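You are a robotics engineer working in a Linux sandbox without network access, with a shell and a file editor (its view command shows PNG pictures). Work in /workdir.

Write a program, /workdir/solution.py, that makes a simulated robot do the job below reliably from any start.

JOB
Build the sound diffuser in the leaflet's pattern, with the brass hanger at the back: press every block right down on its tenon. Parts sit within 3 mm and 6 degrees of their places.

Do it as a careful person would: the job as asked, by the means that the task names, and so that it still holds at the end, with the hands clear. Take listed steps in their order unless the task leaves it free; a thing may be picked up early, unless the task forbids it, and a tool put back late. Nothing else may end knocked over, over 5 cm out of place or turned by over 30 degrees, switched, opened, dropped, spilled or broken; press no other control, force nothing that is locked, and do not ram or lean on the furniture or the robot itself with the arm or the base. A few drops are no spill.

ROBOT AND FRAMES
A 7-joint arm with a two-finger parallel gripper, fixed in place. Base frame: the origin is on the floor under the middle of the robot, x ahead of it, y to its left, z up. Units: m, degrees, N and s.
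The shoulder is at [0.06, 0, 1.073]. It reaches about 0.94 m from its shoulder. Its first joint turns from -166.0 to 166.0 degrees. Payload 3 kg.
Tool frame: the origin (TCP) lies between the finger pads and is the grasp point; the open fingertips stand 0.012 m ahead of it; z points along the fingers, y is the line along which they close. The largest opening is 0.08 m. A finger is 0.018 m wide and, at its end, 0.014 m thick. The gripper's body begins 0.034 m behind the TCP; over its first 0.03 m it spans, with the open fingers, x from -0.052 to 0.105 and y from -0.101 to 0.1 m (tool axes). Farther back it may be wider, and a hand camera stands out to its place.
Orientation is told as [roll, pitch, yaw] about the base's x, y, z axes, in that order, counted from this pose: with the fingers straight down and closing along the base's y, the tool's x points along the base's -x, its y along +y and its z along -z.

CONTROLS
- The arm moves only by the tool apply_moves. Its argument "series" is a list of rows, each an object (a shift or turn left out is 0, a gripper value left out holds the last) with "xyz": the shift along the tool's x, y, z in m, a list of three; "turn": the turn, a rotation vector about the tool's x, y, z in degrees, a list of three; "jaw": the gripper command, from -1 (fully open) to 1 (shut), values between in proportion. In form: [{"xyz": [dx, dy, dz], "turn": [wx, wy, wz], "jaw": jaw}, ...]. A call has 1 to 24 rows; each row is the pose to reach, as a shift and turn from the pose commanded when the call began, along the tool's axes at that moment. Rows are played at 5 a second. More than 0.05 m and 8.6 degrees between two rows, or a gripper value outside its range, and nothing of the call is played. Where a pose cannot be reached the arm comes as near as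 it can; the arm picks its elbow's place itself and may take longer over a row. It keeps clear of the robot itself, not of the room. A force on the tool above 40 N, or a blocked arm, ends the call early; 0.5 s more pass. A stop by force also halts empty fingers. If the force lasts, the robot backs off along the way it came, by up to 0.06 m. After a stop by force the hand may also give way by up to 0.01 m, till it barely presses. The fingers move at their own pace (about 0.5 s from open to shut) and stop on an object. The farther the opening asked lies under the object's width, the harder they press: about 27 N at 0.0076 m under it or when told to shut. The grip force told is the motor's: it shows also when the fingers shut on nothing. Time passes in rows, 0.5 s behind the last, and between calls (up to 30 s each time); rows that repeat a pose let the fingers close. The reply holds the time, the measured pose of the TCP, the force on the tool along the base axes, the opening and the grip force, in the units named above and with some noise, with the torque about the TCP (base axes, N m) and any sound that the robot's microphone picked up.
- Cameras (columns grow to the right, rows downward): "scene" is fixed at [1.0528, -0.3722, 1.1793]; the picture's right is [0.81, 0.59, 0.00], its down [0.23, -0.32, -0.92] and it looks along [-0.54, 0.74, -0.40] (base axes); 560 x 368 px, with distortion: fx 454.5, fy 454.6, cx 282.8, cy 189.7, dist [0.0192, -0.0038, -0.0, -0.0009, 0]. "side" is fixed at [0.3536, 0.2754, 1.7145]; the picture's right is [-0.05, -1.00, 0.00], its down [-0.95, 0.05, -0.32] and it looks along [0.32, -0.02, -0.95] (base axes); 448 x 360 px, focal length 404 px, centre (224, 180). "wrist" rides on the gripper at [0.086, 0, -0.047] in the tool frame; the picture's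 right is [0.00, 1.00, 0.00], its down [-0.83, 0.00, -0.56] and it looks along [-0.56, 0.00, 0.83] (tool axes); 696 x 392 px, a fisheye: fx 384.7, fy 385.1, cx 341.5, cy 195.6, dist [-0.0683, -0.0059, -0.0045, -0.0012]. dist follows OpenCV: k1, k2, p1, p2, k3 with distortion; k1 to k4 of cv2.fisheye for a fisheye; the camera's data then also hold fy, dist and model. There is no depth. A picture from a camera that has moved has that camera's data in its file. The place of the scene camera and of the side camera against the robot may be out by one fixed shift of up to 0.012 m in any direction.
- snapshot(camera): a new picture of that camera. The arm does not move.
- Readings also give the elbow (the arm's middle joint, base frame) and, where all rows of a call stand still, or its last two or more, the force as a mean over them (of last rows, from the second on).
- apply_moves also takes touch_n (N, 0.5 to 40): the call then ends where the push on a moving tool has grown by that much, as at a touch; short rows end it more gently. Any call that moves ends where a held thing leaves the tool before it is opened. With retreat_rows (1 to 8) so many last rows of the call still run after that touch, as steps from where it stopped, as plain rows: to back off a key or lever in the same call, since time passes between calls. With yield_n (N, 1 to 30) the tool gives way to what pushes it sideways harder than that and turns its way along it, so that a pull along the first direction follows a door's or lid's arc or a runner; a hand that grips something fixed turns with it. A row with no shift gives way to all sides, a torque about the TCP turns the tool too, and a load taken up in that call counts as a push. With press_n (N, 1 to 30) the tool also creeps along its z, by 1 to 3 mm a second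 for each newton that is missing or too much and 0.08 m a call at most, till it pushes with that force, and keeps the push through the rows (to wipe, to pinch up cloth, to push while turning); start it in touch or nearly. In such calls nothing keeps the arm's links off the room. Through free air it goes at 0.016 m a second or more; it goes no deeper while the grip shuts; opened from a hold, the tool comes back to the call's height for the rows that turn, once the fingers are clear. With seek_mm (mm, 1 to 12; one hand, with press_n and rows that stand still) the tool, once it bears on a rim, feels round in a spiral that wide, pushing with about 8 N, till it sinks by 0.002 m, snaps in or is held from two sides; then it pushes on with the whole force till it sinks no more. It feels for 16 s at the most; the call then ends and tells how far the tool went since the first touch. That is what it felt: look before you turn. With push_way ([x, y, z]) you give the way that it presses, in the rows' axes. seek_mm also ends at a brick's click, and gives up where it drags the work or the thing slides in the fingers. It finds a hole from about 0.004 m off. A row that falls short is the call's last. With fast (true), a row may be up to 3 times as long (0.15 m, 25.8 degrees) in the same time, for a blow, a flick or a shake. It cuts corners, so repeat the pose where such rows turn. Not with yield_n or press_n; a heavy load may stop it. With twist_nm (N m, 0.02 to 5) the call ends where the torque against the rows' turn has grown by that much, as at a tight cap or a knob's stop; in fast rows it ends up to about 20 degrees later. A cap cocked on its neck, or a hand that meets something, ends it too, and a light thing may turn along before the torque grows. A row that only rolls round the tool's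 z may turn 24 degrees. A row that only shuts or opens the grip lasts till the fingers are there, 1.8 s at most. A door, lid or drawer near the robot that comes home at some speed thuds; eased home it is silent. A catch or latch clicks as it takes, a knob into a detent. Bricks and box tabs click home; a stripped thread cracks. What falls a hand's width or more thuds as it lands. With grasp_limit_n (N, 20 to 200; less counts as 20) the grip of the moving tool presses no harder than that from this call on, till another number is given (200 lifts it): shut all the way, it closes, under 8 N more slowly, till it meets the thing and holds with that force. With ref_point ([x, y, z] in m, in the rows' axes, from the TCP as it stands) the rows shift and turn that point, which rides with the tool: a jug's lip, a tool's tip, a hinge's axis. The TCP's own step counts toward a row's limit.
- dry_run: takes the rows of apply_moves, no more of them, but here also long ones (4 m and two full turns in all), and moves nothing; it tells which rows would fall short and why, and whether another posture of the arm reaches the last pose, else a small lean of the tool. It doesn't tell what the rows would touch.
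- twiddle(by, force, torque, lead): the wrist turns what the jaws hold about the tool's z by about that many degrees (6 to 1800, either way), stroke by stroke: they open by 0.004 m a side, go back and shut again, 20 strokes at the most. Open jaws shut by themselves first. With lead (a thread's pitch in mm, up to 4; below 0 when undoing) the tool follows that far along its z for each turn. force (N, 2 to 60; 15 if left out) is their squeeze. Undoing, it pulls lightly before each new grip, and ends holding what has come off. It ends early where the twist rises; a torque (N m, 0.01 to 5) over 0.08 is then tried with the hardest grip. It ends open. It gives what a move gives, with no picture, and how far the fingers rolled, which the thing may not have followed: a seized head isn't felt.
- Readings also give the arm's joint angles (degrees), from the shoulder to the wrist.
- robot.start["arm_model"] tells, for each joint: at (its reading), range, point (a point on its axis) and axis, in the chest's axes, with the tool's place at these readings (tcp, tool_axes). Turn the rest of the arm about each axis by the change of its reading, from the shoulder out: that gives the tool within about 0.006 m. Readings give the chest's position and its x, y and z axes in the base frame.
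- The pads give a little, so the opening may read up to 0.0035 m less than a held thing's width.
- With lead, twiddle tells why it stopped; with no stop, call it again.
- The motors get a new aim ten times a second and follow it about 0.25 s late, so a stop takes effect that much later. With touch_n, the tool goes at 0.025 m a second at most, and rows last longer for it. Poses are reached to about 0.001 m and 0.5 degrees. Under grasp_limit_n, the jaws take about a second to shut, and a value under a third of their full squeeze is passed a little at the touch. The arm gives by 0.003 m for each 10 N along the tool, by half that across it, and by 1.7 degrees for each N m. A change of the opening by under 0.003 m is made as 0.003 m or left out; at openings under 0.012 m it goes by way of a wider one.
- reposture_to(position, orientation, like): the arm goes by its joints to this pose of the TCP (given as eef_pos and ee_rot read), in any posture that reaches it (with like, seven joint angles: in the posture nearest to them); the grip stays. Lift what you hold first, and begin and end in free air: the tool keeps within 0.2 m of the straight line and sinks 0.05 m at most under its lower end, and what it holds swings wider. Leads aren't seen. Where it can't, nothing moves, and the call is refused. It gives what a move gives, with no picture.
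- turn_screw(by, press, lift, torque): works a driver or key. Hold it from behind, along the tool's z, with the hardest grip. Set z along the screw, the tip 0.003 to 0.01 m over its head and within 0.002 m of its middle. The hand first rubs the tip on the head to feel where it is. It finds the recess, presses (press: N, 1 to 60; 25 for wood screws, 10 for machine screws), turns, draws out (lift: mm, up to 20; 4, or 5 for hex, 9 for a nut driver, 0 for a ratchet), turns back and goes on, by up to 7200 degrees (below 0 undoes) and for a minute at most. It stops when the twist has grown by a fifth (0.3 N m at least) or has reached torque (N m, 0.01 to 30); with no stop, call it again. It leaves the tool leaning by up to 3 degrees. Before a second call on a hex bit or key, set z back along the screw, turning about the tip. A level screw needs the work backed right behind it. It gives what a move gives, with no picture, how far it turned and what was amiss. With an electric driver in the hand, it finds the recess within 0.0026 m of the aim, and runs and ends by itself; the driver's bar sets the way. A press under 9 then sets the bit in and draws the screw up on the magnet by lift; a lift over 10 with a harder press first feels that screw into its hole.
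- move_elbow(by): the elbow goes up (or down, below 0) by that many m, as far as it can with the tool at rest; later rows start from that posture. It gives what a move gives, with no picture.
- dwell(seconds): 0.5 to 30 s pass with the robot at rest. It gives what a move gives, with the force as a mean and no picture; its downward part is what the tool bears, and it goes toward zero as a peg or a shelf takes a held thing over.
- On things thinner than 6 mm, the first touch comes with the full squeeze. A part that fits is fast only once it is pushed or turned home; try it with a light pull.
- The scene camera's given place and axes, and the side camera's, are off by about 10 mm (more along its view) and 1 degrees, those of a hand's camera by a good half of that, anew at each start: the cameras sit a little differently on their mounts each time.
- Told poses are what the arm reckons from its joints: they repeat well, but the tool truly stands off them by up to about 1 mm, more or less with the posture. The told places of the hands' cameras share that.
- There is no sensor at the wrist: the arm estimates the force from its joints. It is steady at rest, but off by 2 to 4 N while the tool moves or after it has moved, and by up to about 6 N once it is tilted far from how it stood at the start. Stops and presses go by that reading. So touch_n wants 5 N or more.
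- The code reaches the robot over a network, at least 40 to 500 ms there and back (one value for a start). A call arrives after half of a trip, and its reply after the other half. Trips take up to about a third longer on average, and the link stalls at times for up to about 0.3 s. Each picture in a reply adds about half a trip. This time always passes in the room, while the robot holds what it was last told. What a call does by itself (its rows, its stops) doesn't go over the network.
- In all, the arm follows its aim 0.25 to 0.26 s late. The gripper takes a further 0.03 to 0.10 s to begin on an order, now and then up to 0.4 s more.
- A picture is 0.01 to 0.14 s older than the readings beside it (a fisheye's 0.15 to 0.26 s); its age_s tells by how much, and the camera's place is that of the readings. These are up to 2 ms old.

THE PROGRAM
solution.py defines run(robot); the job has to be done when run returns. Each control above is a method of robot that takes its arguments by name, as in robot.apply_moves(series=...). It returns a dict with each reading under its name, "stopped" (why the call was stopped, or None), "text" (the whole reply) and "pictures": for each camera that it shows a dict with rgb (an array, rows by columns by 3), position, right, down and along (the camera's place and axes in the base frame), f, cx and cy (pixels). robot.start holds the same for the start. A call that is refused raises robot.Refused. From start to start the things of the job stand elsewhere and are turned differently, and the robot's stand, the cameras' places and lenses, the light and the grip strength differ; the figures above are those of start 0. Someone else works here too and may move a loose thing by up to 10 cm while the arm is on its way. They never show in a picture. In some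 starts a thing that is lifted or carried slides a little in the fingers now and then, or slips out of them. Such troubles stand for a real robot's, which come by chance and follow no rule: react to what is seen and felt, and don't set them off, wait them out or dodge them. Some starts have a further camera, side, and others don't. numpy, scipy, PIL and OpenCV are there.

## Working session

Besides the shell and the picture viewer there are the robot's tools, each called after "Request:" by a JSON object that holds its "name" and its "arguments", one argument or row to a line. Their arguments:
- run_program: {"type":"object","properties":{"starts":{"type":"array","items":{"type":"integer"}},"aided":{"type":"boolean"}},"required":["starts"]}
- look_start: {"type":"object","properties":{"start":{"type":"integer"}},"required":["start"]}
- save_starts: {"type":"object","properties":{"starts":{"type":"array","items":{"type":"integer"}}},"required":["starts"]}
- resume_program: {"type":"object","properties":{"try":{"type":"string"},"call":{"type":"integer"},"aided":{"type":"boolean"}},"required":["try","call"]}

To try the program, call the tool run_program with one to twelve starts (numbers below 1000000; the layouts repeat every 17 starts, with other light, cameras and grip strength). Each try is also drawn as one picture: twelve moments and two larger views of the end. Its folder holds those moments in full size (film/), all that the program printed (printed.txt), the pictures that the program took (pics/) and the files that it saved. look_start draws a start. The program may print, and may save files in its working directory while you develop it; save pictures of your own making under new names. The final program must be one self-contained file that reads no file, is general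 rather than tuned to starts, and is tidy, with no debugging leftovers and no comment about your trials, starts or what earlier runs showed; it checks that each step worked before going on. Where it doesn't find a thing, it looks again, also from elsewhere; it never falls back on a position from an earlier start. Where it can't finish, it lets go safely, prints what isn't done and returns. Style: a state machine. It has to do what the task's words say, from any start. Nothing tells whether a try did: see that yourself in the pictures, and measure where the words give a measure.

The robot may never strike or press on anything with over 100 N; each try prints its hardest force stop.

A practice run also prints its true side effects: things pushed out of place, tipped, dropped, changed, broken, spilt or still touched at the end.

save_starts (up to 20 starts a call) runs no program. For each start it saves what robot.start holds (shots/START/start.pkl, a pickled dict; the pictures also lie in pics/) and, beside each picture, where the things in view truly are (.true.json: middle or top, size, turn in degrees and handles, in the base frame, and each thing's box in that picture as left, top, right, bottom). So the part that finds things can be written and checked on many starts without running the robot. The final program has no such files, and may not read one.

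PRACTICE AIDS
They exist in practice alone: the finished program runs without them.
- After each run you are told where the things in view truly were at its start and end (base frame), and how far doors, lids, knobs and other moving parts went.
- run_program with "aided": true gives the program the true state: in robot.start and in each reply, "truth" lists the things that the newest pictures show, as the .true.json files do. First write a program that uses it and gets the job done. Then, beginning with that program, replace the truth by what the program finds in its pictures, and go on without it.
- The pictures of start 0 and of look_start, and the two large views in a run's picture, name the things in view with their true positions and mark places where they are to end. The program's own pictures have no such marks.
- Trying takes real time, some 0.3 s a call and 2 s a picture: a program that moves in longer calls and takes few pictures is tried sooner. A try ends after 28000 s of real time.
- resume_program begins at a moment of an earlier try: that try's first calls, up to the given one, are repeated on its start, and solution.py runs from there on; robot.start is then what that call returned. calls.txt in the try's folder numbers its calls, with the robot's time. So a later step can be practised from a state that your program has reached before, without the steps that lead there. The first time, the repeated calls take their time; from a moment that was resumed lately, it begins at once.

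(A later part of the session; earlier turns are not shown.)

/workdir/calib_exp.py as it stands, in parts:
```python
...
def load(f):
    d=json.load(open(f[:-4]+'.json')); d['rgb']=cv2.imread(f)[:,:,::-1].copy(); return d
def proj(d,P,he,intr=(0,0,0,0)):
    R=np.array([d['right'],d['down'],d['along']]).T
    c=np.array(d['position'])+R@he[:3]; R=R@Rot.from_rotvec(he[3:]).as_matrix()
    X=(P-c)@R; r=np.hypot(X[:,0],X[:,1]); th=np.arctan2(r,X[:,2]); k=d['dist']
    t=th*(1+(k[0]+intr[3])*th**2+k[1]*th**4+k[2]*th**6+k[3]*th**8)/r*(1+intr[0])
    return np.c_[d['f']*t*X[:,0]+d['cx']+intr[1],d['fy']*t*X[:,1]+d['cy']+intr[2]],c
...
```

View /workdir/v/a.png

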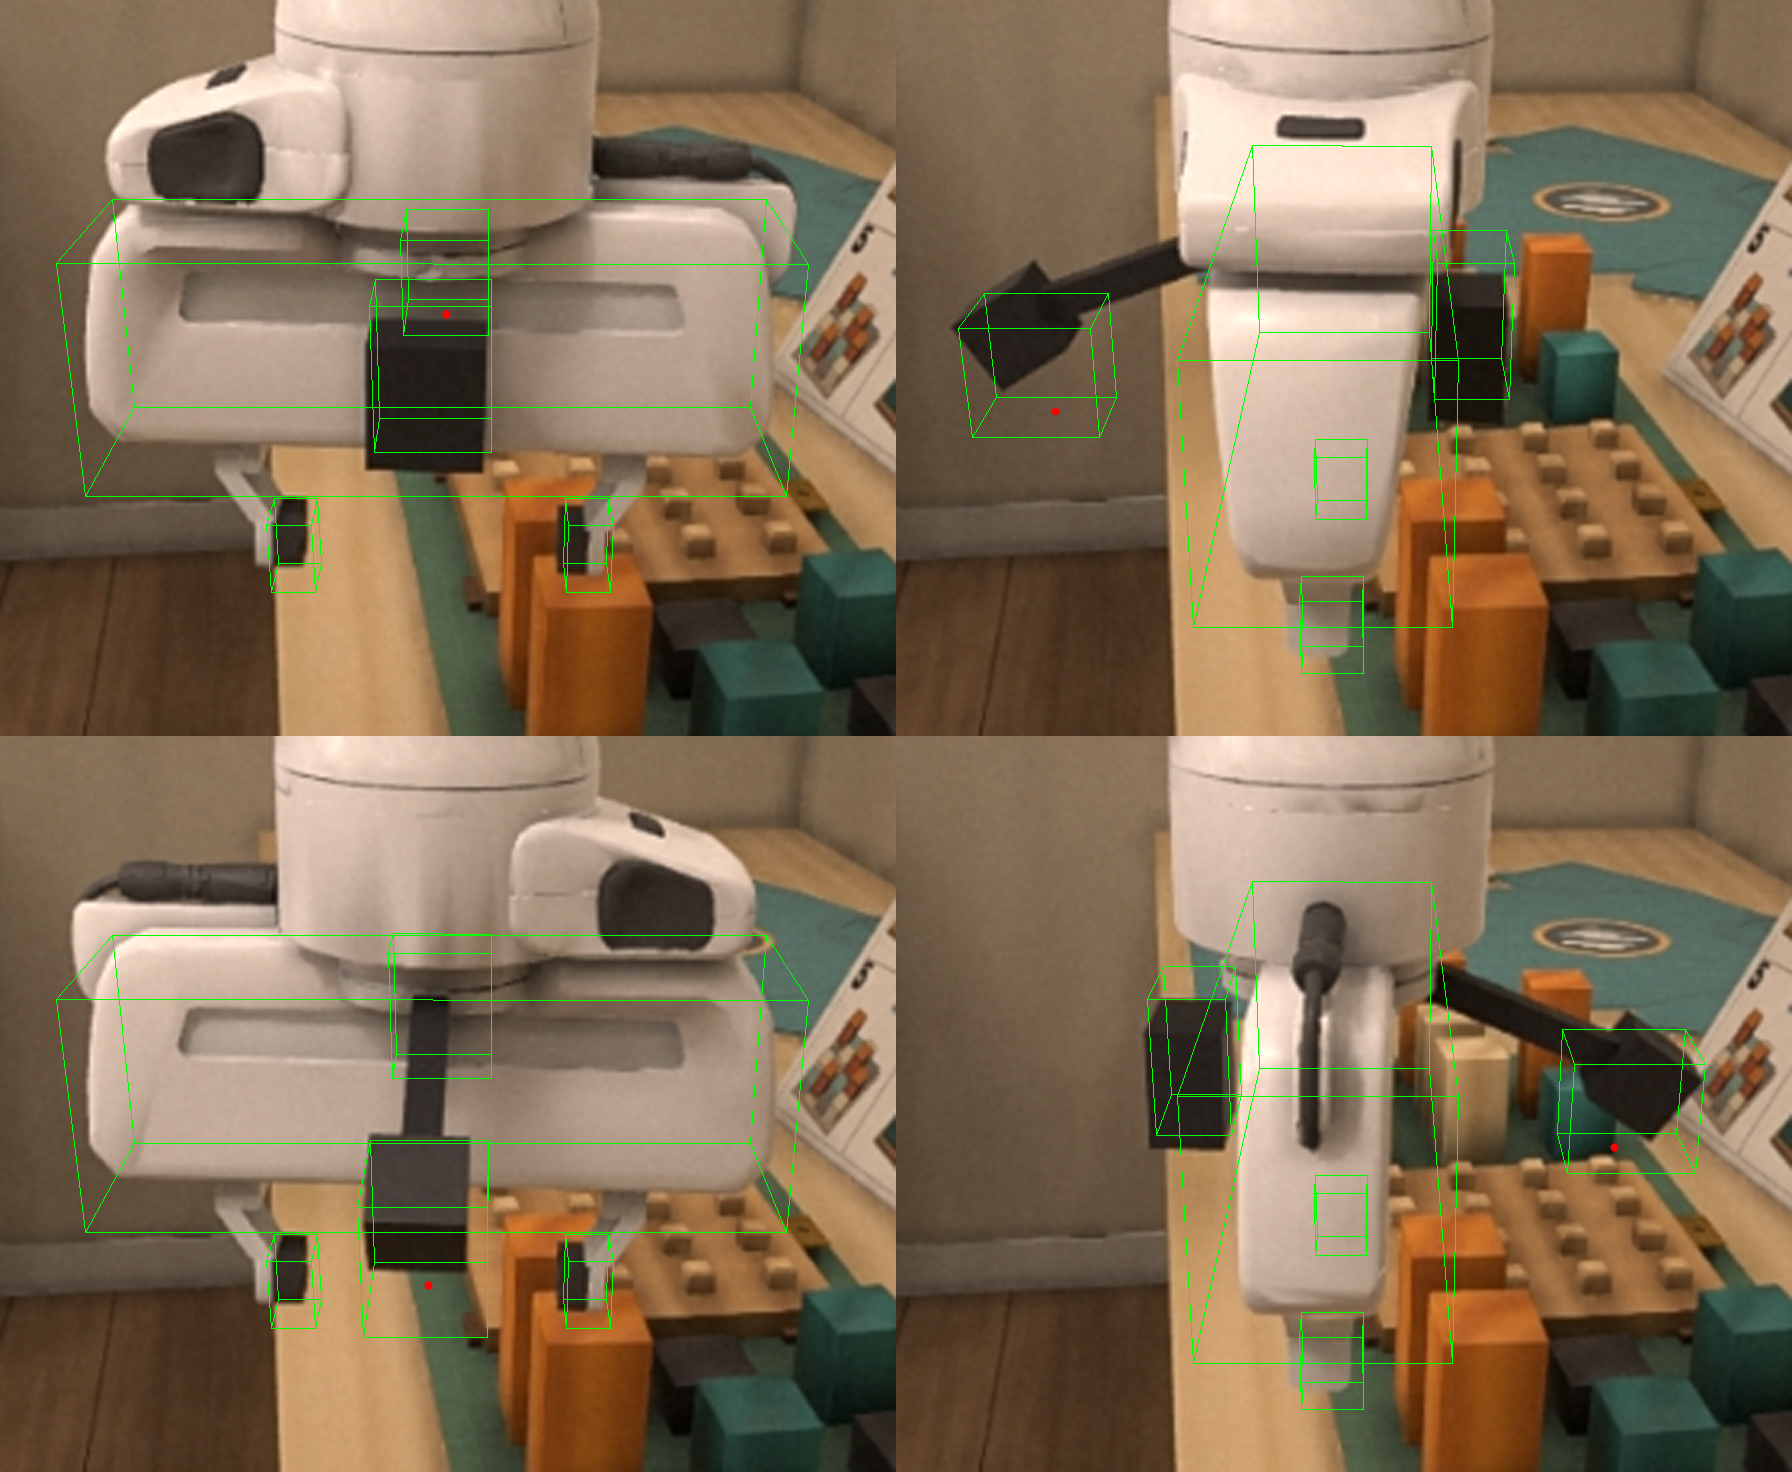

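View /workdir/v/b.png

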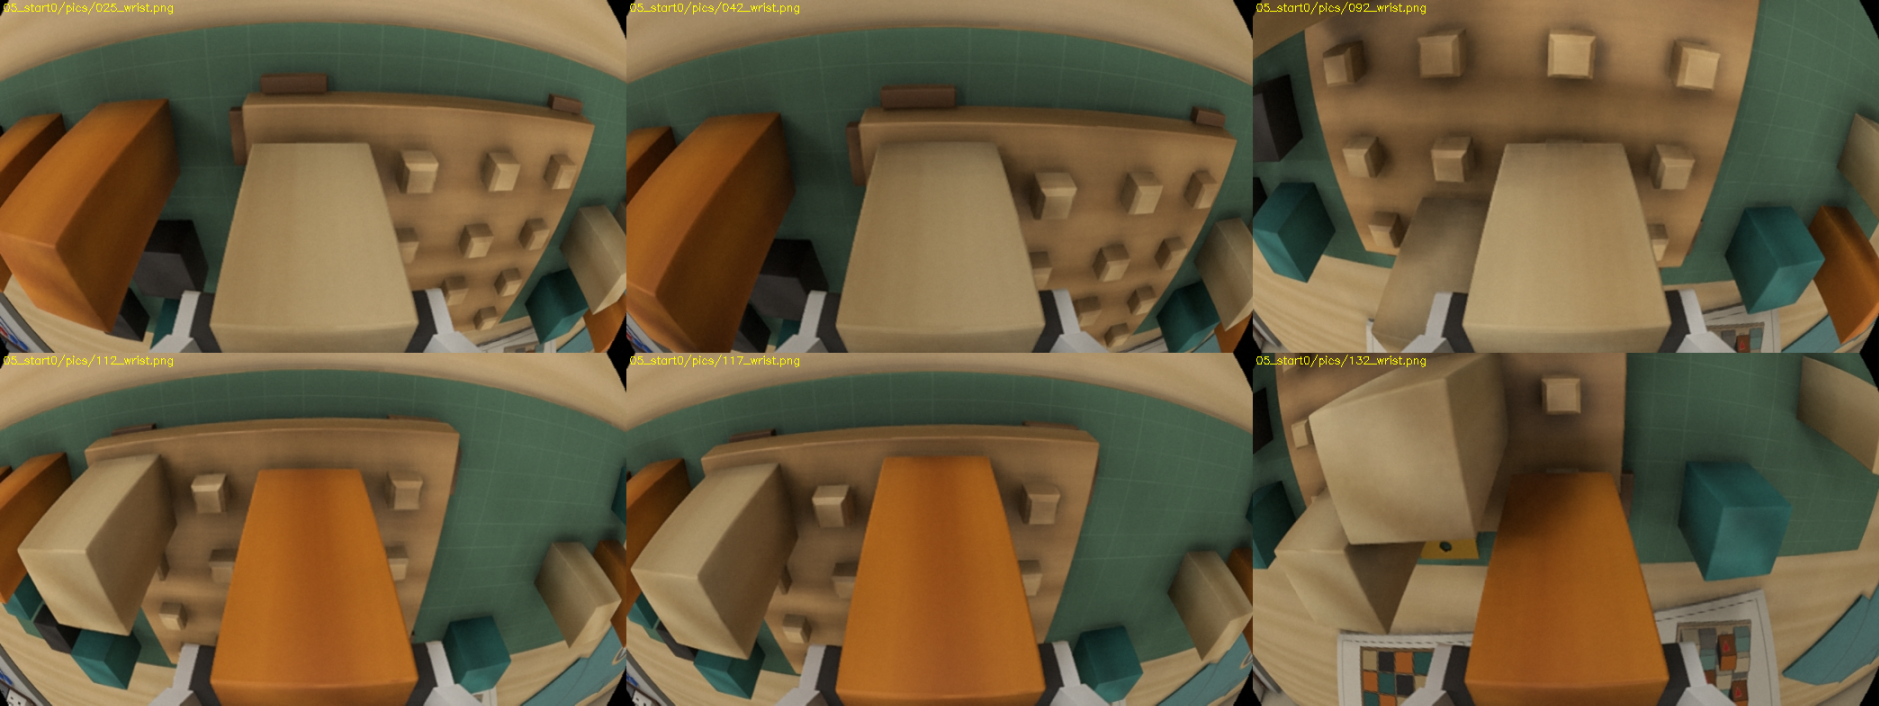

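```bash
cd /workdir
cat > p0.py <<'E'
"""Builds the sound diffuser shown on the leaflet, using the hand camera alone.

The program finds the base, calibrates the camera on it, reads the pattern and surveys the blocks.
It then mounts them in the leaflet's order, short to tall. Blocks that are in the hand's way are
parked, and lying ones are stood up first. Units are metres, newtons and, for angles, degrees.
"""
import itertools
from dataclasses import dataclass, field, replace
from enum import Enum, auto

import cv2
import numpy as np
from scipy.optimize import least_squares
from scipy.spatial.transform import Rotation

# The kit. The colours stand in the order of the leaflet's steps.
HEIGHTS = {"black": 0.030, "teal": 0.055, "cream": 0.080, "orange": 0.105}
BLOCK_WIDTH = 0.045
MORTISE_WIDTH = 0.018
BASE_WIDTH, BASE_THICKNESS = 0.204, 0.018
GRID, PITCH = 4, 0.048
TENON_WIDTH, TENON_HEIGHT = 0.016, 0.014
MAT_THICKNESS = 0.008
BENCH_HEIGHTS = np.arange(0.70, 0.84, 0.02)

# The hand, in the tool frame.
MAX_OPENING = 0.08
FINGERTIP = 0.012
CAMERA_PLACE = np.array([0.086, 0.0, -0.047])
CAMERA_SLANT = 34.2
FINGERS_DOWN = np.diag([-1.0, 1.0, -1.0])
UP = np.array([0.0, 0.0, 1.0])


# ---------------------------------------------------------------------------------------------
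# Geometry
# ---------------------------------------------------------------------------------------------

def unit(vector):
    return vector / np.linalg.norm(vector, axis=-1, keepdims=True)


def turn(rotation_vector):
    """The matrix of a rotation vector given in degrees."""
    return cv2.Rodrigues(np.radians(np.asarray(rotation_vector, float)))[0]


def turn_between(axes_from, axes_to):
    """The rotation vector, in degrees about the base axes, that takes one frame to another."""
    return Rotation.from_matrix(axes_to @ axes_from.T).as_rotvec(degrees=True)


def swing(direction_from, direction_to):
    """The shortest rotation vector that takes one unit vector to another."""
    axis = np.cross(direction_from, direction_to)
    sine = np.linalg.norm(axis)
    return axis * np.degrees(np.arctan2(sine, direction_from @ direction_to)) / max(sine, 1e-12)


def heading_of(vector):
    return np.degrees(np.arctan2(vector[1], vector[0]))


def towards(heading):
    return np.array([np.cos(np.radians(heading)), np.sin(np.radians(heading)), 0.0])


def wrap(angle, period=360.0):
    return (angle + period / 2) % period - period / 2


def lattice(*ranges):
    """All combinations of the given coordinates, one to a row."""
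    return np.stack(np.meshgrid(*ranges, indexing="ij"), -1).reshape(-1, len(ranges))


@dataclass(eq=False)
class Pose:
    """A frame: its origin, and its axes as the columns of a matrix."""
    origin: np.ndarray
    axes: np.ndarray

    def to_world(self, points):
        return np.asarray(points) @ self.axes.T + self.origin

    def to_local(self, points):
        return (np.asarray(points) - self.origin) @ self.axes

    def __matmul__(self, other):
        return Pose(self.to_world(other.origin), self.axes @ other.axes)

    def inverse(self):
        return Pose(-self.origin @ self.axes, self.axes.T)

    def moved(self, shift=(0, 0, 0), rotation=(0, 0, 0)):
        """Shifted, and turned about its own origin, both in base axes."""
        return replace(self, origin=self.origin + shift, axes=turn(rotation) @ self.axes)

    def raised(self, height):
        return self.moved(UP * height)


@dataclass(eq=False)
class Box(Pose):
    half: np.ndarray

    def placed(self, pose):
        return replace(self, origin=pose.origin, axes=pose.axes)

    def corners(self):
        return self.to_world(lattice((-1, 1), (-1, 1), (-1, 1)) * self.half)

    def rise(self):
        """Half of its extent along the vertical."""
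        return np.abs(self.axes[2]) @ self.half

    def contains(self, points, margin=0.0):
        return (np.abs(self.to_local(points)) <= self.half + margin).all(-1)

    def entry(self, start, rays):
        """At which multiple of each ray from start it enters the box; inf where it misses."""
        start = self.to_local(start)
        rays = rays @ self.axes + 1e-12
        low, high = (-self.half - start) / rays, (self.half - start) / rays
        near, far = np.minimum(low, high).max(-1), np.maximum(low, high).min(-1)
        return np.where((near < far) & (far > 0), near, np.inf)


def box_between(low, high, frame=None):
    """The box with these opposite corners in a frame."""
    low, high = np.array(low, float), np.array(high, float)
    box = Box((low + high) / 2, np.eye(3), np.abs(high - low) / 2)
    return box if frame is None else box.placed(frame @ box)


@dataclass(eq=False)
class Block(Box):
    """Its z axis runs from the mortise to the top, once ends_known says that this was seen."""
    colour: str
    ends_known: bool = False

    @classmethod
    def of(cls, colour, origin, axes):
        half = np.array([BLOCK_WIDTH, BLOCK_WIDTH, HEIGHTS[colour]]) / 2
        return cls(np.array(origin, float), axes, half, colour)

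    def upright(self):
        return self.axes[2, 2] > 0.7

    def lean(self):
        """The rotation vector that would lay its lowest face level."""
        k = np.argmax(np.abs(self.axes[2]))
        return swing(self.axes[:, k] * np.sign(self.axes[2, k]), UP)


def tool_axes(heading, pitch=0.0):
    """The tool's axes with the camera facing along heading; pitch swings the fingers that way."""
    return turn(UP * heading) @ turn([0, pitch, 0]) @ FINGERS_DOWN


def finger_boxes(opening):
    """Both fingers, each as its pad and its slanted root, in the tool frame."""
    parts = [((-0.0095, 0.0, -0.012), (0.0095, 0.0145, FINGERTIP)),
             ((-0.0105, 0.004, -0.022), (0.0105, 0.021, -0.010)),
             ((-0.0105, 0.008, -0.036), (0.0105, 0.027, -0.020))]
    return [box_between(*((np.array(part) + [0, opening / 2, 0]) * [1, side, 1]))
            for side in (-1, 1) for part in parts]

E
cat > p1.py <<'E'

# ---------------------------------------------------------------------------------------------
# The arm
# ---------------------------------------------------------------------------------------------

class Chain:
    """The arm's kinematics, to tell beforehand what it reaches and where its wrist will be."""
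    LIMIT_MARGIN = 5.0
    LEAST_ELBOW_BEND, LEAST_WRIST_BEND = 42.0, 12.0

    def __init__(self, start):
        model = start["arm_model"]
        chest = Pose(np.array(start["chest position"]), np.array(start["chest axes"]).T)
        self.zero = np.array(model["at"])
        self.points = chest.to_world(model["point"])
        self.axes = unit(np.array(model["axis"]) @ chest.axes.T)
        self.tool = chest @ Pose(np.array(model["tcp"]), np.array(model["tool_axes"]).T)
        self.shoulder = self.points[1]
        self.roll_middle = np.mean(model["range"][6])
        self.low, self.high = (np.array(model["range"]) + [self.LIMIT_MARGIN, -self.LIMIT_MARGIN]).T
        self.low[3], self.low[5] = self.LEAST_ELBOW_BEND, self.LEAST_WRIST_BEND

    def forward(self, joints):
        """The tool's pose, and a point on and the direction of each joint's axis."""
        link = Pose(np.zeros(3), np.eye(3))
        points, axes = [], []
        for point, axis, angle in zip(self.points, self.axes, joints - self.zero):
            points.append(link.to_world(point))
            axes.append(link.axes @ axis)
            rotation = turn(axis * angle)
            link = link @ Pose(point - rotation @ point, rotation)
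        return link @ self.tool, np.array(points), np.array(axes)

    def solve(self, pose, joints, elbow_up=False):
        """The joints nearest to the given ones that reach pose, or None."""
        for _ in range(25):
            tool, points, axes = self.forward(joints)
            error = np.r_[pose.origin - tool.origin, 0.3 * cv2.Rodrigues(pose.axes @ tool.axes.T)[0][:, 0]]
            jacobian = np.vstack([np.cross(axes, tool.origin - points).T, 0.3 * axes.T])
            if elbow_up:
                error = np.r_[error, -0.1 * np.radians(joints[2])]
                jacobian = np.vstack([jacobian, 0.1 * np.eye(7)[2]])
            if np.abs(error).max() < 3e-4:
                return joints if ((joints > self.low) & (joints < self.high)).all() else None
            damped = jacobian @ jacobian.T + 2e-4 * np.eye(len(error))
            step = np.degrees(jacobian.T @ np.linalg.solve(damped, error))
            joints = joints + step * min(1.0, 25.0 / np.abs(step).max())
        return None

    def posture(self, pose):
        """The elbow-up joints for a pose, or None where it is out of easy reach."""
        bearing = self.bearing(pose.origin)
        return self.solve(pose, np.array([bearing, 25, 0, 105, 0, 55, bearing - self.split(pose)[0]]), True)

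    def follow(self, poses, joints):
        """The joints after the tool has gone through the poses, or None where it can't."""
        for pose in poses:
            joints = self.solve(pose, joints)
            if joints is None:
                break
        return joints

    def bearing(self, point):
        return heading_of(point - self.shoulder)

    def distance(self, points):
        return np.linalg.norm((points - self.shoulder)[..., :2], axis=-1)

    def split(self, pose):
        """The tool's heading, unwrapped as the last joint must turn, and its lean off the vertical."""
        lean = swing(-UP, pose.axes[:, 2])
        middle = self.bearing(pose.origin) - self.roll_middle
        heading = middle + wrap(heading_of(-(turn(-lean) @ pose.axes)[:, 0]) - middle)
        return heading, turn(-UP * heading) @ lean

    def between(self, start, end, step=0.04, step_angle=7.5):
        """Evenly spaced poses on the straight way from start to end, without start itself."""
        (heading0, lean0), (heading1, lean1) = self.split(start), self.split(end)
        angle = np.hypot(heading1 - heading0, np.linalg.norm(lean1 - lean0))
        count = int(np.ceil(max(np.linalg.norm(end.origin - start.origin) / step, angle / step_angle, 1)))
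        return [Pose(start.origin + t * (end.origin - start.origin),
                     turn(UP * (heading0 + t * (heading1 - heading0))) @ turn(lean0 + t * (lean1 - lean0))
                     @ FINGERS_DOWN)
                for t in np.arange(1, count + 1) / count]


class Arm:
    """Sends moves, and keeps track of the commanded pose and the newest readings."""
    MAX_ROWS = 24

    def __init__(self, robot):
        self.robot = robot
        self.chain = Chain(robot.start)
        self.snaps = 0
        self._note(robot.start)
        self.aim = self.pose

    def _note(self, reply):
        rotation = Rotation.from_euler("xyz", reply["ee_rot"], degrees=True).as_matrix()
        self.pose = Pose(np.array(reply["eef_pos"]), rotation @ FINGERS_DOWN)
        self.joints = np.array(reply["joint angles"])
        self.force = np.array(reply["force"])
        self.opening = reply["gripper_width"]
        self.stopped = reply["stopped"]
        self.snaps += any(line.startswith("heard") and "snap" in line for line in reply["text"].split("\n"))

    def miss(self, pose):
        """How far the tool stands off a pose, as a distance and an angle."""
        return (np.linalg.norm(pose.origin - self.pose.origin),
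                np.linalg.norm(turn_between(self.pose.axes, pose.axes)))

    def play(self, poses, opening=None, **options):
        """Goes through the poses, one to a row. Tells whether it got through without a stop."""
        for first in range(0, len(poses), self.MAX_ROWS):
            part = poses[first:first + self.MAX_ROWS]
            rows = [{"xyz": self.aim.to_local(pose.origin).tolist(),
                     "turn": (turn_between(self.aim.axes, pose.axes) @ self.aim.axes).tolist()} for pose in part]
            if opening is not None:
                rows = [dict(row, jaw=float(np.clip(1 - 2 * opening / MAX_OPENING, -1, 1))) for row in rows]
            self._note(self.robot.apply_moves(series=rows, **options))
            distance, angle = self.miss(part[-1])
            arrived = not self.stopped and distance < 0.004 and angle < 2.5
            self.aim = Pose(part[-1].origin, part[-1].axes) if arrived else self.pose
            if not arrived:
                return False
        return True

    def go(self, *waypoints, opening=None, step=0.04, **options):
        """Goes straight from waypoint to waypoint, coming to rest at each."""
        poses = []
        for start, end in zip((self.aim,) + waypoints, waypoints):
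            poses += self.chain.between(start, end, step) + [end]
        return self.play(poses, opening, **options)

    def raise_elbow(self):
        if abs(self.joints[2]) > 15:
            self._note(self.robot.move_elbow(by=0.3))

    def picture(self):
        return self.robot.snapshot(camera="wrist")["pictures"]["wrist"]

E
cat > p2.py <<'E'

# ---------------------------------------------------------------------------------------------
# Pictures, and fitting boxes to them
# ---------------------------------------------------------------------------------------------

@dataclass
class Camera:
    """What is learnt about the hand camera: its true place in its told frame, and its colour cast."""
    mount: Pose = field(default_factory=lambda: Pose(np.zeros(3), np.eye(3)))
    cast: np.ndarray = field(default_factory=lambda: np.zeros(3))


class View:
    """One picture of the hand camera."""
    WIDEST_RAY = np.radians(57)

    def __init__(self, picture, camera, tool, opening):
        self.camera = camera
        self.image = cv2.GaussianBlur(picture["rgb"].astype(np.float32), (0, 0), 0.7)
        self.size = np.array(self.image.shape[1::-1])
        self.told = Pose(np.array(picture["position"]),
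                         np.array([picture["right"], picture["down"], picture["along"]]).T)
        self.focal = np.array([picture["f"], picture["fy"]])
        self.centre = np.array([picture["cx"], picture["cy"]])
        self.distortion = np.r_[picture["dist"][::-1], 1.0]
        self.tool = tool
        self.hand = [box.placed(tool @ box) for box in finger_boxes(opening)]

    @property
    def eye(self):
        return self.told @ self.camera.mount

    def project(self, points):
        local = self.eye.to_local(points)
        radius = np.hypot(local[..., 0], local[..., 1]) + 1e-12
        angle = np.minimum(np.arctan2(radius, local[..., 2]), 1.3)
        scale = angle * np.polyval(self.distortion, angle ** 2) / radius
        return local[..., :2] * scale[..., None] * self.focal + self.centre

    def rays(self, pixels):
        """The unit directions in which these pixels look."""
        flat = (pixels - self.centre) / self.focal
        radius = np.linalg.norm(flat, axis=-1, keepdims=True) + 1e-12
        angles = np.linspace(0, 1.3, 400)
        angle = np.interp(radius, angles * np.polyval(self.distortion, angles ** 2), angles)
        return np.concatenate([flat / radius * np.sin(angle), np.cos(angle)], -1) @ self.eye.axes.T

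    def sees(self, points, boxes=(), margin=0.0):
        """Which points lie in the picture and are hidden neither by the fingers nor by the boxes."""
        eye, pixels = self.eye, self.project(points)
        rays = points - eye.origin
        seen = ((pixels > 3) & (pixels < self.size - 4)).all(-1)
        seen &= unit(rays) @ eye.axes[:, 2] > np.cos(self.WIDEST_RAY)
        if seen.any():
            hiding = [(box, 0.002) for box in self.hand] + [(box, margin) for box in boxes]
            origins = np.array([box.origin for box, _ in hiding])
            axes = np.array([box.axes for box, _ in hiding])
            halves = np.array([box.half + grown for box, grown in hiding])[:, None]
            start = (eye.origin - origins)[:, None] @ axes
            local = rays[seen] @ axes + 1e-12
            low, high = (-halves - start) / local, (halves - start) / local
            near, far = np.minimum(low, high).max(-1), np.maximum(low, high).min(-1)
            seen[seen] = ~((near < far) & (near > 0) & (near < 0.985)).any(0)
        return seen

    def sample(self, pixels, image=None):
        """The picture's values at pixels of any shape."""
        image = self.image if image is None else image
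        flat = pixels.reshape(-1, 2).astype(np.float32)
        padded = np.pad(flat, ((0, 512 - len(flat) % 512), (0, 0))).reshape(-1, 512, 2)
        values = cv2.remap(image, padded, None, cv2.INTER_LINEAR, borderMode=cv2.BORDER_REPLICATE)
        return values.reshape((-1,) + image.shape[2:])[:len(flat)].reshape(pixels.shape[:-1] + image.shape[2:])

    def colours(self, points):
        return self.sample(self.project(points))


def tint(rgb):
    """Colours as redness, blueness and lightness, all on a log scale."""
    logs = np.log(rgb + 4.0)
    return np.stack([logs[..., 0] - logs[..., 1], logs[..., 2] - logs[..., 1], logs.mean(-1)], -1)


class Edges:
    """Points on a model's edges in one view, each with the picture's contrast along a line across it."""
    STEP = 0.5

    def __init__(self, view, points, directions, reach):
        self.view, self.points = view, points
        self.pixels = view.project(points)
        along = unit(view.project(points + 1e-4 * directions) - self.pixels)
        self.normals = along[:, ::-1] * [-1, 1]
        count = int(np.ceil(reach / self.STEP))
        self.offsets = np.arange(-count, count + 1) * self.STEP
        across = np.arange(-count - 2, count + 3) * self.STEP
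        lines = self.pixels[:, None] + self.normals[:, None] * across[:, None]
        profile = view.sample(lines[:, :, None] + along[:, None, None] * np.array([-2.0, 0, 2.0])[:, None]).mean(2)
        jump = profile[:, 4:] - profile[:, :-4]
        grey = jump.mean(-1, keepdims=True)
        self.slope = np.sqrt(grey[..., 0] ** 2 + 3 * ((jump - grey) ** 2).sum(-1))
        self.contrast = self.slope / ((profile[:, 4:] + profile[:, :-4]).mean(-1) / 2 + 25)

    def motion(self, pivot):
        """How each point moves across its edge, in pixels, per metre and degree of the model's motion."""
        nudged = self.view.project(self.points[:, None] + 1e-5 * np.eye(3)) - self.pixels[:, None]
        shift = (nudged * self.normals[:, None]).sum(-1) / 1e-5
        return np.hstack([shift, np.radians(np.cross(self.points - pivot, shift))])

    def nearest(self, spread):
        """For each point the offset of the likeliest edge nearby, and that edge's contrast."""
        middle = self.slope[:, 1:-1]
        peaks = (middle >= self.slope[:, :-2]) & (middle > self.slope[:, 2:])
        merit = peaks * np.sqrt(self.contrast[:, 1:-1]) * np.exp(-0.5 * (self.offsets[1:-1] / spread) ** 2)
        rows, best = np.arange(len(merit)), merit.argmax(1) + 1
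        before, at, after = (self.slope[rows, best + k] for k in (-1, 0, 1))
        between = np.clip(0.5 * (before - after) / np.minimum(before - 2 * at + after, -1e-6), -0.5, 0.5)
        return self.offsets[best] + between * self.STEP, self.contrast[rows, best] * (merit.max(1) > 0)


def clarity(contrast):
    """How surely a contrast is an edge, from 0 to 1."""
    return contrast ** 2 / (contrast ** 2 + 0.07 ** 2)


def box_edges(box, view, count, bevel=0.0):
    """Points on the box's edges that face the view, their directions, and which are on its outline."""
    eye = box.to_local(view.eye.origin)
    spots = (np.arange(count) + 0.5) / count * 1.8 - 0.9
    points, directions, outline = [], [], []
    for a, b, c in ((0, 1, 2), (1, 2, 0), (2, 0, 1)):
        for side_b, side_c in itertools.product((-1, 1), repeat=2):
            facing = np.array([side_b * eye[b] - box.half[b], side_c * eye[c] - box.half[c]]) / np.linalg.norm(eye)
            if facing.max() > 0 and not 0 < facing.min() < 0.1:
                edge = np.empty((count, 3))
                edge[:, a] = spots * box.half[a]
                edge[:, b], edge[:, c] = side_b * (box.half[b] - bevel), side_c * (box.half[c] - bevel)
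                points.append(edge)
                directions += [box.axes[:, a]] * count
                outline += [facing.min() <= 0] * count
    return box.to_world(np.vstack(points)), np.array(directions), np.array(outline)


def fit(model, edges_of, views, freedom, search=True):
    """Moves a model onto the pictures' edges.

    edges_of(model, view) gives the visible edge points, their directions and their weights.
    freedom is a matrix whose columns are the shifts and turns by which the model may be off.
    """
    def measure(reach):
        found = [(view,) + edges_of(model, view) for view in views]
        found = [(Edges(view, points, directions, reach), weights)
                 for view, points, directions, weights in found if len(points)]
        if not found:
            return None
        return ([edges for edges, _ in found], np.concatenate([weights for _, weights in found]),
                np.vstack([edges.motion(model.origin) for edges, _ in found]) @ freedom)

    def shifted(amounts):
        change = freedom @ amounts
        return model.moved(change[:3], change[3:])

    total = np.zeros(freedom.shape[1])
    measured = measure(2.0) if search else None
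    if measured:
        edges, weights, motion = measure(min(40.0, 3 + np.percentile(np.abs(measured[2]).sum(1), 80)))
        total = best_alignment(np.vstack([clarity(e.contrast) for e in edges]) * weights[:, None], motion)
        model = shifted(total)
    for spread in (2.0, 1.2, 0.8):
        measured = measure(2 * spread + 1)
        if not measured:
            break
        edges, weights, motion = measured
        offsets, contrast = np.hstack([e.nearest(spread) for e in edges])
        step = np.zeros_like(total)
        for _ in range(4):
            trust = weights * clarity(contrast) / (1 + ((offsets - motion @ step) / (0.6 * spread)) ** 2)
            weighted = motion.T * trust
            step = np.linalg.solve(weighted @ motion + 4 * np.eye(len(total)), weighted @ offsets - total)
        total, model = total + step, shifted(step)
    return model


def best_alignment(merit, motion):
    """The motion, each part between -1 and 1, that brings the most points onto edges."""
    generator = np.random.default_rng(0)
    rows, middle = np.arange(len(merit)), merit.shape[1] // 2
    leaders = np.zeros((1, motion.shape[1]))
    for span, blur, keep in ((1.0, 0.12, 8), (0.3, 0.06, 4), (0.12, 0.03, 1)):
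        soft = cv2.GaussianBlur(merit.astype(np.float32), (0, 1), max(1.0, blur * middle))
        soft[:, [0, -1]] = 0
        tries = np.repeat(leaders, 1200 // len(leaders), 0)
        tries = np.vstack([leaders, tries + generator.uniform(-span, span, tries.shape)])
        columns = np.clip(np.rint(tries @ motion.T / Edges.STEP).astype(int) + middle, 0, 2 * middle)
        leaders = tries[np.argsort(-soft[rows, columns].sum(1))[:keep]]
    return leaders[0]


def support(model, edges_of, views):
    """The share of a model's visible edge points that lie on an edge, and how many are visible."""
    met = total = 0.0
    for view in views:
        points, directions, weights = edges_of(model, view)
        if len(points):
            offsets, contrast = Edges(view, points, directions, 3.0).nearest(1.5)
            met += weights @ (clarity(contrast) * np.exp(-(offsets / 1.7) ** 4))
            total += weights.sum()
    return met / max(total, 1e-6), total


def freedom_of(x=0.0, y=0.0, z=0.0, roll=0.0, pitch=0.0, yaw=0.0, axes=np.eye(3)):
    """The freedom matrix for shifts along and turns about some axes."""
    amounts = np.array([x, y, z, roll, pitch, yaw])
    return (np.kron(np.eye(2), axes) * amounts)[:, amounts > 0]


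def plan_points(frame, us, vs, height=0.0):
    """A level grid of points in a frame, with rows along v and columns along u."""
    return frame.to_world(np.stack(np.broadcast_arrays(us[None], vs[:, None], height), -1))


def turned_kernel(shape, heading, cell):
    """A filter that averages over a turned shape; shape(u, v) tells its weight at a place."""
    span = np.arange(-int(shape.reach / cell) - 1, int(shape.reach / cell) + 2) * cell
    c, s = towards(heading)[:2]
    weights = shape(c * span[None] + s * span[:, None], c * span[:, None] - s * span[None])
    return (weights / weights.sum()).astype(np.float32)

E
cat > p3.py <<'E'

# ---------------------------------------------------------------------------------------------
# The base. Its frame lies in the middle of its top: u to the right, v towards the hanger.
# ---------------------------------------------------------------------------------------------

def base_box(base):
    return box_between((-BASE_WIDTH / 2, -BASE_WIDTH / 2, -BASE_THICKNESS), (BASE_WIDTH / 2, BASE_WIDTH / 2, 0), base)


def cell_pose(base, cell):
    """The foot of a tenon. Rows count from the hanger, columns from the left."""
    row, column = np.array(cell) - (GRID - 1) / 2
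    return base @ Pose(np.array([column * PITCH, -row * PITCH, 0.0]), np.eye(3))


def rim_edges(base, view, boxes=()):
    """The base's top edges where they stand clear against the mat, or its own side."""
    eye = base.to_local(view.eye.origin)
    spots = np.linspace(-0.96, 0.96, 25) * BASE_WIDTH / 2
    points, directions, weights = [], [], []
    for heading in (0, 90, 180, 270):
        out, along = towards(heading), towards(heading + 90)
        facing = (eye @ out - BASE_WIDTH / 2) / eye[2]
        if not 0 < facing < 0.2:
            points.append(out * BASE_WIDTH / 2 + spots[:, None] * along)
            directions += [base.axes @ along] * len(spots)
            weights += [1.0 if facing <= 0 else 0.25] * len(spots)
    points = base.to_world(np.vstack(points))
    seen = view.sees(points, boxes, 0.002)
    return points[seen], np.array(directions)[seen], np.array(weights)[seen]


def spot_base(view):
    """Looks for a wooden square on green with a brass tab at one side. Gives its frame or None."""
    cell = 0.004
    span = np.arange(-0.5, 0.5, cell)
    offsets = np.arange(-34, 35) * cell
    eye = view.eye
    best_score, best = 0.0, None
    for height in BENCH_HEIGHTS:
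        aim = eye.origin + eye.axes[:, 2] * (height - eye.origin[2]) / eye.axes[2, 2]
        points = plan_points(Pose(aim, np.eye(3)), span, span)
        seen, redness = view.sees(points), tint(view.colours(points))[..., 0]
        wood, green = np.float32(seen & (redness > 0.04)), np.float32(seen & (redness < -0.04))
        for heading in range(0, 90, 5):
            c, s = towards(heading)[:2]
            ring = np.maximum(np.abs(c * offsets + s * offsets[:, None]), np.abs(c * offsets[:, None] - s * offsets))
            ring -= BASE_WIDTH / 2
            inside, outside = np.float32(ring < 0) * (1 + 4 * (ring > -0.012)), np.float32((ring > 0.002) & (ring < 0.018))
            score = cv2.filter2D(wood, -1, inside / inside.sum()) * cv2.filter2D(green, -1, outside / outside.sum())
            if score.max() > best_score:
                best_score = score.max()
                best = Pose(points.reshape(-1, 3)[score.argmax()], turn(UP * heading))
    if best_score < 0.4:
        return None
    base = fit(best, rim_edges, [view], freedom_of(0.008, 0.008, 0.015, yaw=4))
    if support(base, rim_edges, [view])[0] < 0.55:
        return None
    sides = [base.moved(rotation=UP * heading) for heading in (0, 90, 180, 270)]
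    tab = lattice((-0.014, -0.009, 0.009, 0.014), BASE_WIDTH / 2 + np.array([0.010, 0.014, 0.018]), [-0.014])
    yellowness = [-np.percentile(tint(view.colours(side.to_world(tab)))[:, 1], 30) for side in sides]
    order = np.argsort(yellowness)
    return sides[order[-1]] if yellowness[order[-1]] - yellowness[order[-2]] > 0.2 else None


def calibrate(camera, base, views, models=()):
    """Finds the camera's true place on the hand together with the base's pose.

    models are further (edges_of, model) pairs whose edges help; they may shift and turn on the table.
    Gives the base and the typical miss in pixels.
    """
    first = base

    def unpack(x):
        camera.mount = Pose(x[:3] / 1000, turn(x[3:6]))
        return first.moved(x[6:9] / 1000, UP * x[9])

    x = np.r_[camera.mount.origin * 1000, turn_between(np.eye(3), camera.mount.axes), np.zeros(4)]
    settled = [fit(base, rim_edges, [view], freedom_of(0.012, 0.012, 0.012, yaw=3)) for view in views]
    for spread in (1.5, 1.5, 1.0):
        matches = []
        for view, seen_as in zip(views, settled):
            points, directions, weights = rim_edges(seen_as, view)
            if len(points) >= 25 and support(seen_as, rim_edges, [view])[0] > 0.5:
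                edges = Edges(view, points, directions, 4.0)
                offsets, contrast = edges.nearest(spread)
                matches.append((view, seen_as.to_local(points), edges.pixels + edges.normals * offsets[:, None],
                                edges.normals * np.sqrt(weights * clarity(contrast))[:, None]))
        if len(matches) < 3:
            return first, np.inf

        def misses(x):
            frame = unpack(x)
            found = [((view.project(frame.to_world(points)) - pixels) * normals).sum(1)
                     for view, points, pixels, normals in matches]
            return np.concatenate(found + [x[:3] / 10, x[3:6]])

        result = least_squares(misses, x, loss="soft_l1", f_scale=0.4)
        x = result.x
        settled = [unpack(x)] * len(views)
    return settled[0], np.percentile(np.abs(result.fun), 70)

E
cat > collect.py <<'E'
import pickle,time
def view_pose(chain,target,heading,slant,distance):
    for d_slant,d_dist,d_head in sorted(itertools.product((0,8,16,-8,-16),(0,-.04,.04),(0,15,-15,30,-30)),key=lambda o:abs(o[0])/8+abs(o[1])/.04+abs(o[2])/15):
        s=slant+d_slant; h=heading+d_head
        axes=tool_axes(h,CAMERA_SLANT-7-s)
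        sight=towards(h)*np.sin(np.radians(s))-UP*np.cos(np.radians(s))
        pose=Pose(target-sight*(distance+d_dist)-axes@CAMERA_PLACE,axes)
        if pose.origin[2]>target[2]+.16 and chain.posture(pose) is not None: return pose
def run(robot):
    t0=time.time()
    arm=Arm(robot); cam=Camera(); rec=[]; views=[]
    def look(pose):
        ok=arm.go(pose,pose)
        pic=arm.picture(); rec.append((pic,arm.pose.origin,arm.pose.axes,arm.opening))
        print(ok,arm.pose.origin,arm.joints,arm.chain.posture(pose).round(0),arm.stopped)
        views.append(View(pic,cam,arm.pose,arm.opening)); return views[-1]
    s=robot.start['pictures']['scene']; hint=s['position']+s['along']*(.76-s['position'][2])/s['along'][2]
    for d in (0,-35,35):
        b=arm.chain.bearing(hint)+d
        v=look(Pose(arm.chain.shoulder+towards(b)*.5+UP*.0,tool_axes(b,8)))
        base=spot_base(v)
        if base: break
    print('base',base.origin,heading_of(base.axes[:,0]))
    H=heading_of(base.axes[:,1])
    for u,v,h,sl,d in [(0,0,-75,22,.27),(.24,0,-60,25,.30),(.24,0,0,12,.30),(.24,0,75,25,.3),(0,0,110,10,.27),(0,0,0,40,.3),(0,.2,0,48,.36),(0,0,0,8,.25),(-.24,0,-70,22,.3),(-.24,0,0,12,.3),(-.24,0,70,25,.3)]:
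        p=view_pose(arm.chain,base.to_world([u,v,0]),H+h,sl,d)
        if p is None: print('no pose',u,v,h); continue
        look(p)
    base,miss=calibrate(cam,base,views)
    print('base',base.origin,heading_of(base.axes[:,0]),miss,cam.mount.origin*1000,turn_between(np.eye(3),cam.mount.axes),time.time()-t0)
    pickle.dump(dict(rec=rec,start={k:v for k,v in robot.start.items() if k!='pictures'},base=(base.origin,base.axes)),open('survey.pkl','wb'))
E
cat p0.py p1.py p2.py p3.py collect.py > solution.py
python3 - <<'E'
import solution as S,pickle,numpy as np,time,json,cv2,glob
st=pickle.load(open('shots/0/start.pkl','rb'))
ch=S.Chain(st)
t=time.time()
print(ch.posture(S.Pose(np.array([.5376,.4462,.9]),S.tool_axes(45))),time.time()-t)
tool,_,_=ch.forward(np.array([-15.0, 52.4, 67.1, 81.2, -46.2, 92.9, 8.2]));print(tool.origin)
from calib_exp import load
d=load('runs/002_start0/pics/003_wrist.png');cam=S.Camera()
v=S.View(d,cam,S.Pose(np.array([0.5558, 0.2333, 1.0502]),S.tool_axes(45)),.08)
t=time.time();b=S.spot_base(v);print(b,time.time()-t)
E
```

```text
[ 4.30483044e+01  2.95816774e+01  1.60973305e-05  1.03197381e+02
  2.90089662e-03  4.72096231e+01 -1.95197079e+00] 0.0017631053924560547
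[0.63145165 0.30839518 0.99037904]
Pose(origin=array([0.65578363, 0.33092999, 0.76845883]), axes=array([[ 0.71215833,  0.70201889,  0.        ],
       [-0.70201889,  0.71215833,  0.        ],
       [ 0.        ,  0.        ,  1.        ]])) 1.2343783378601074
```

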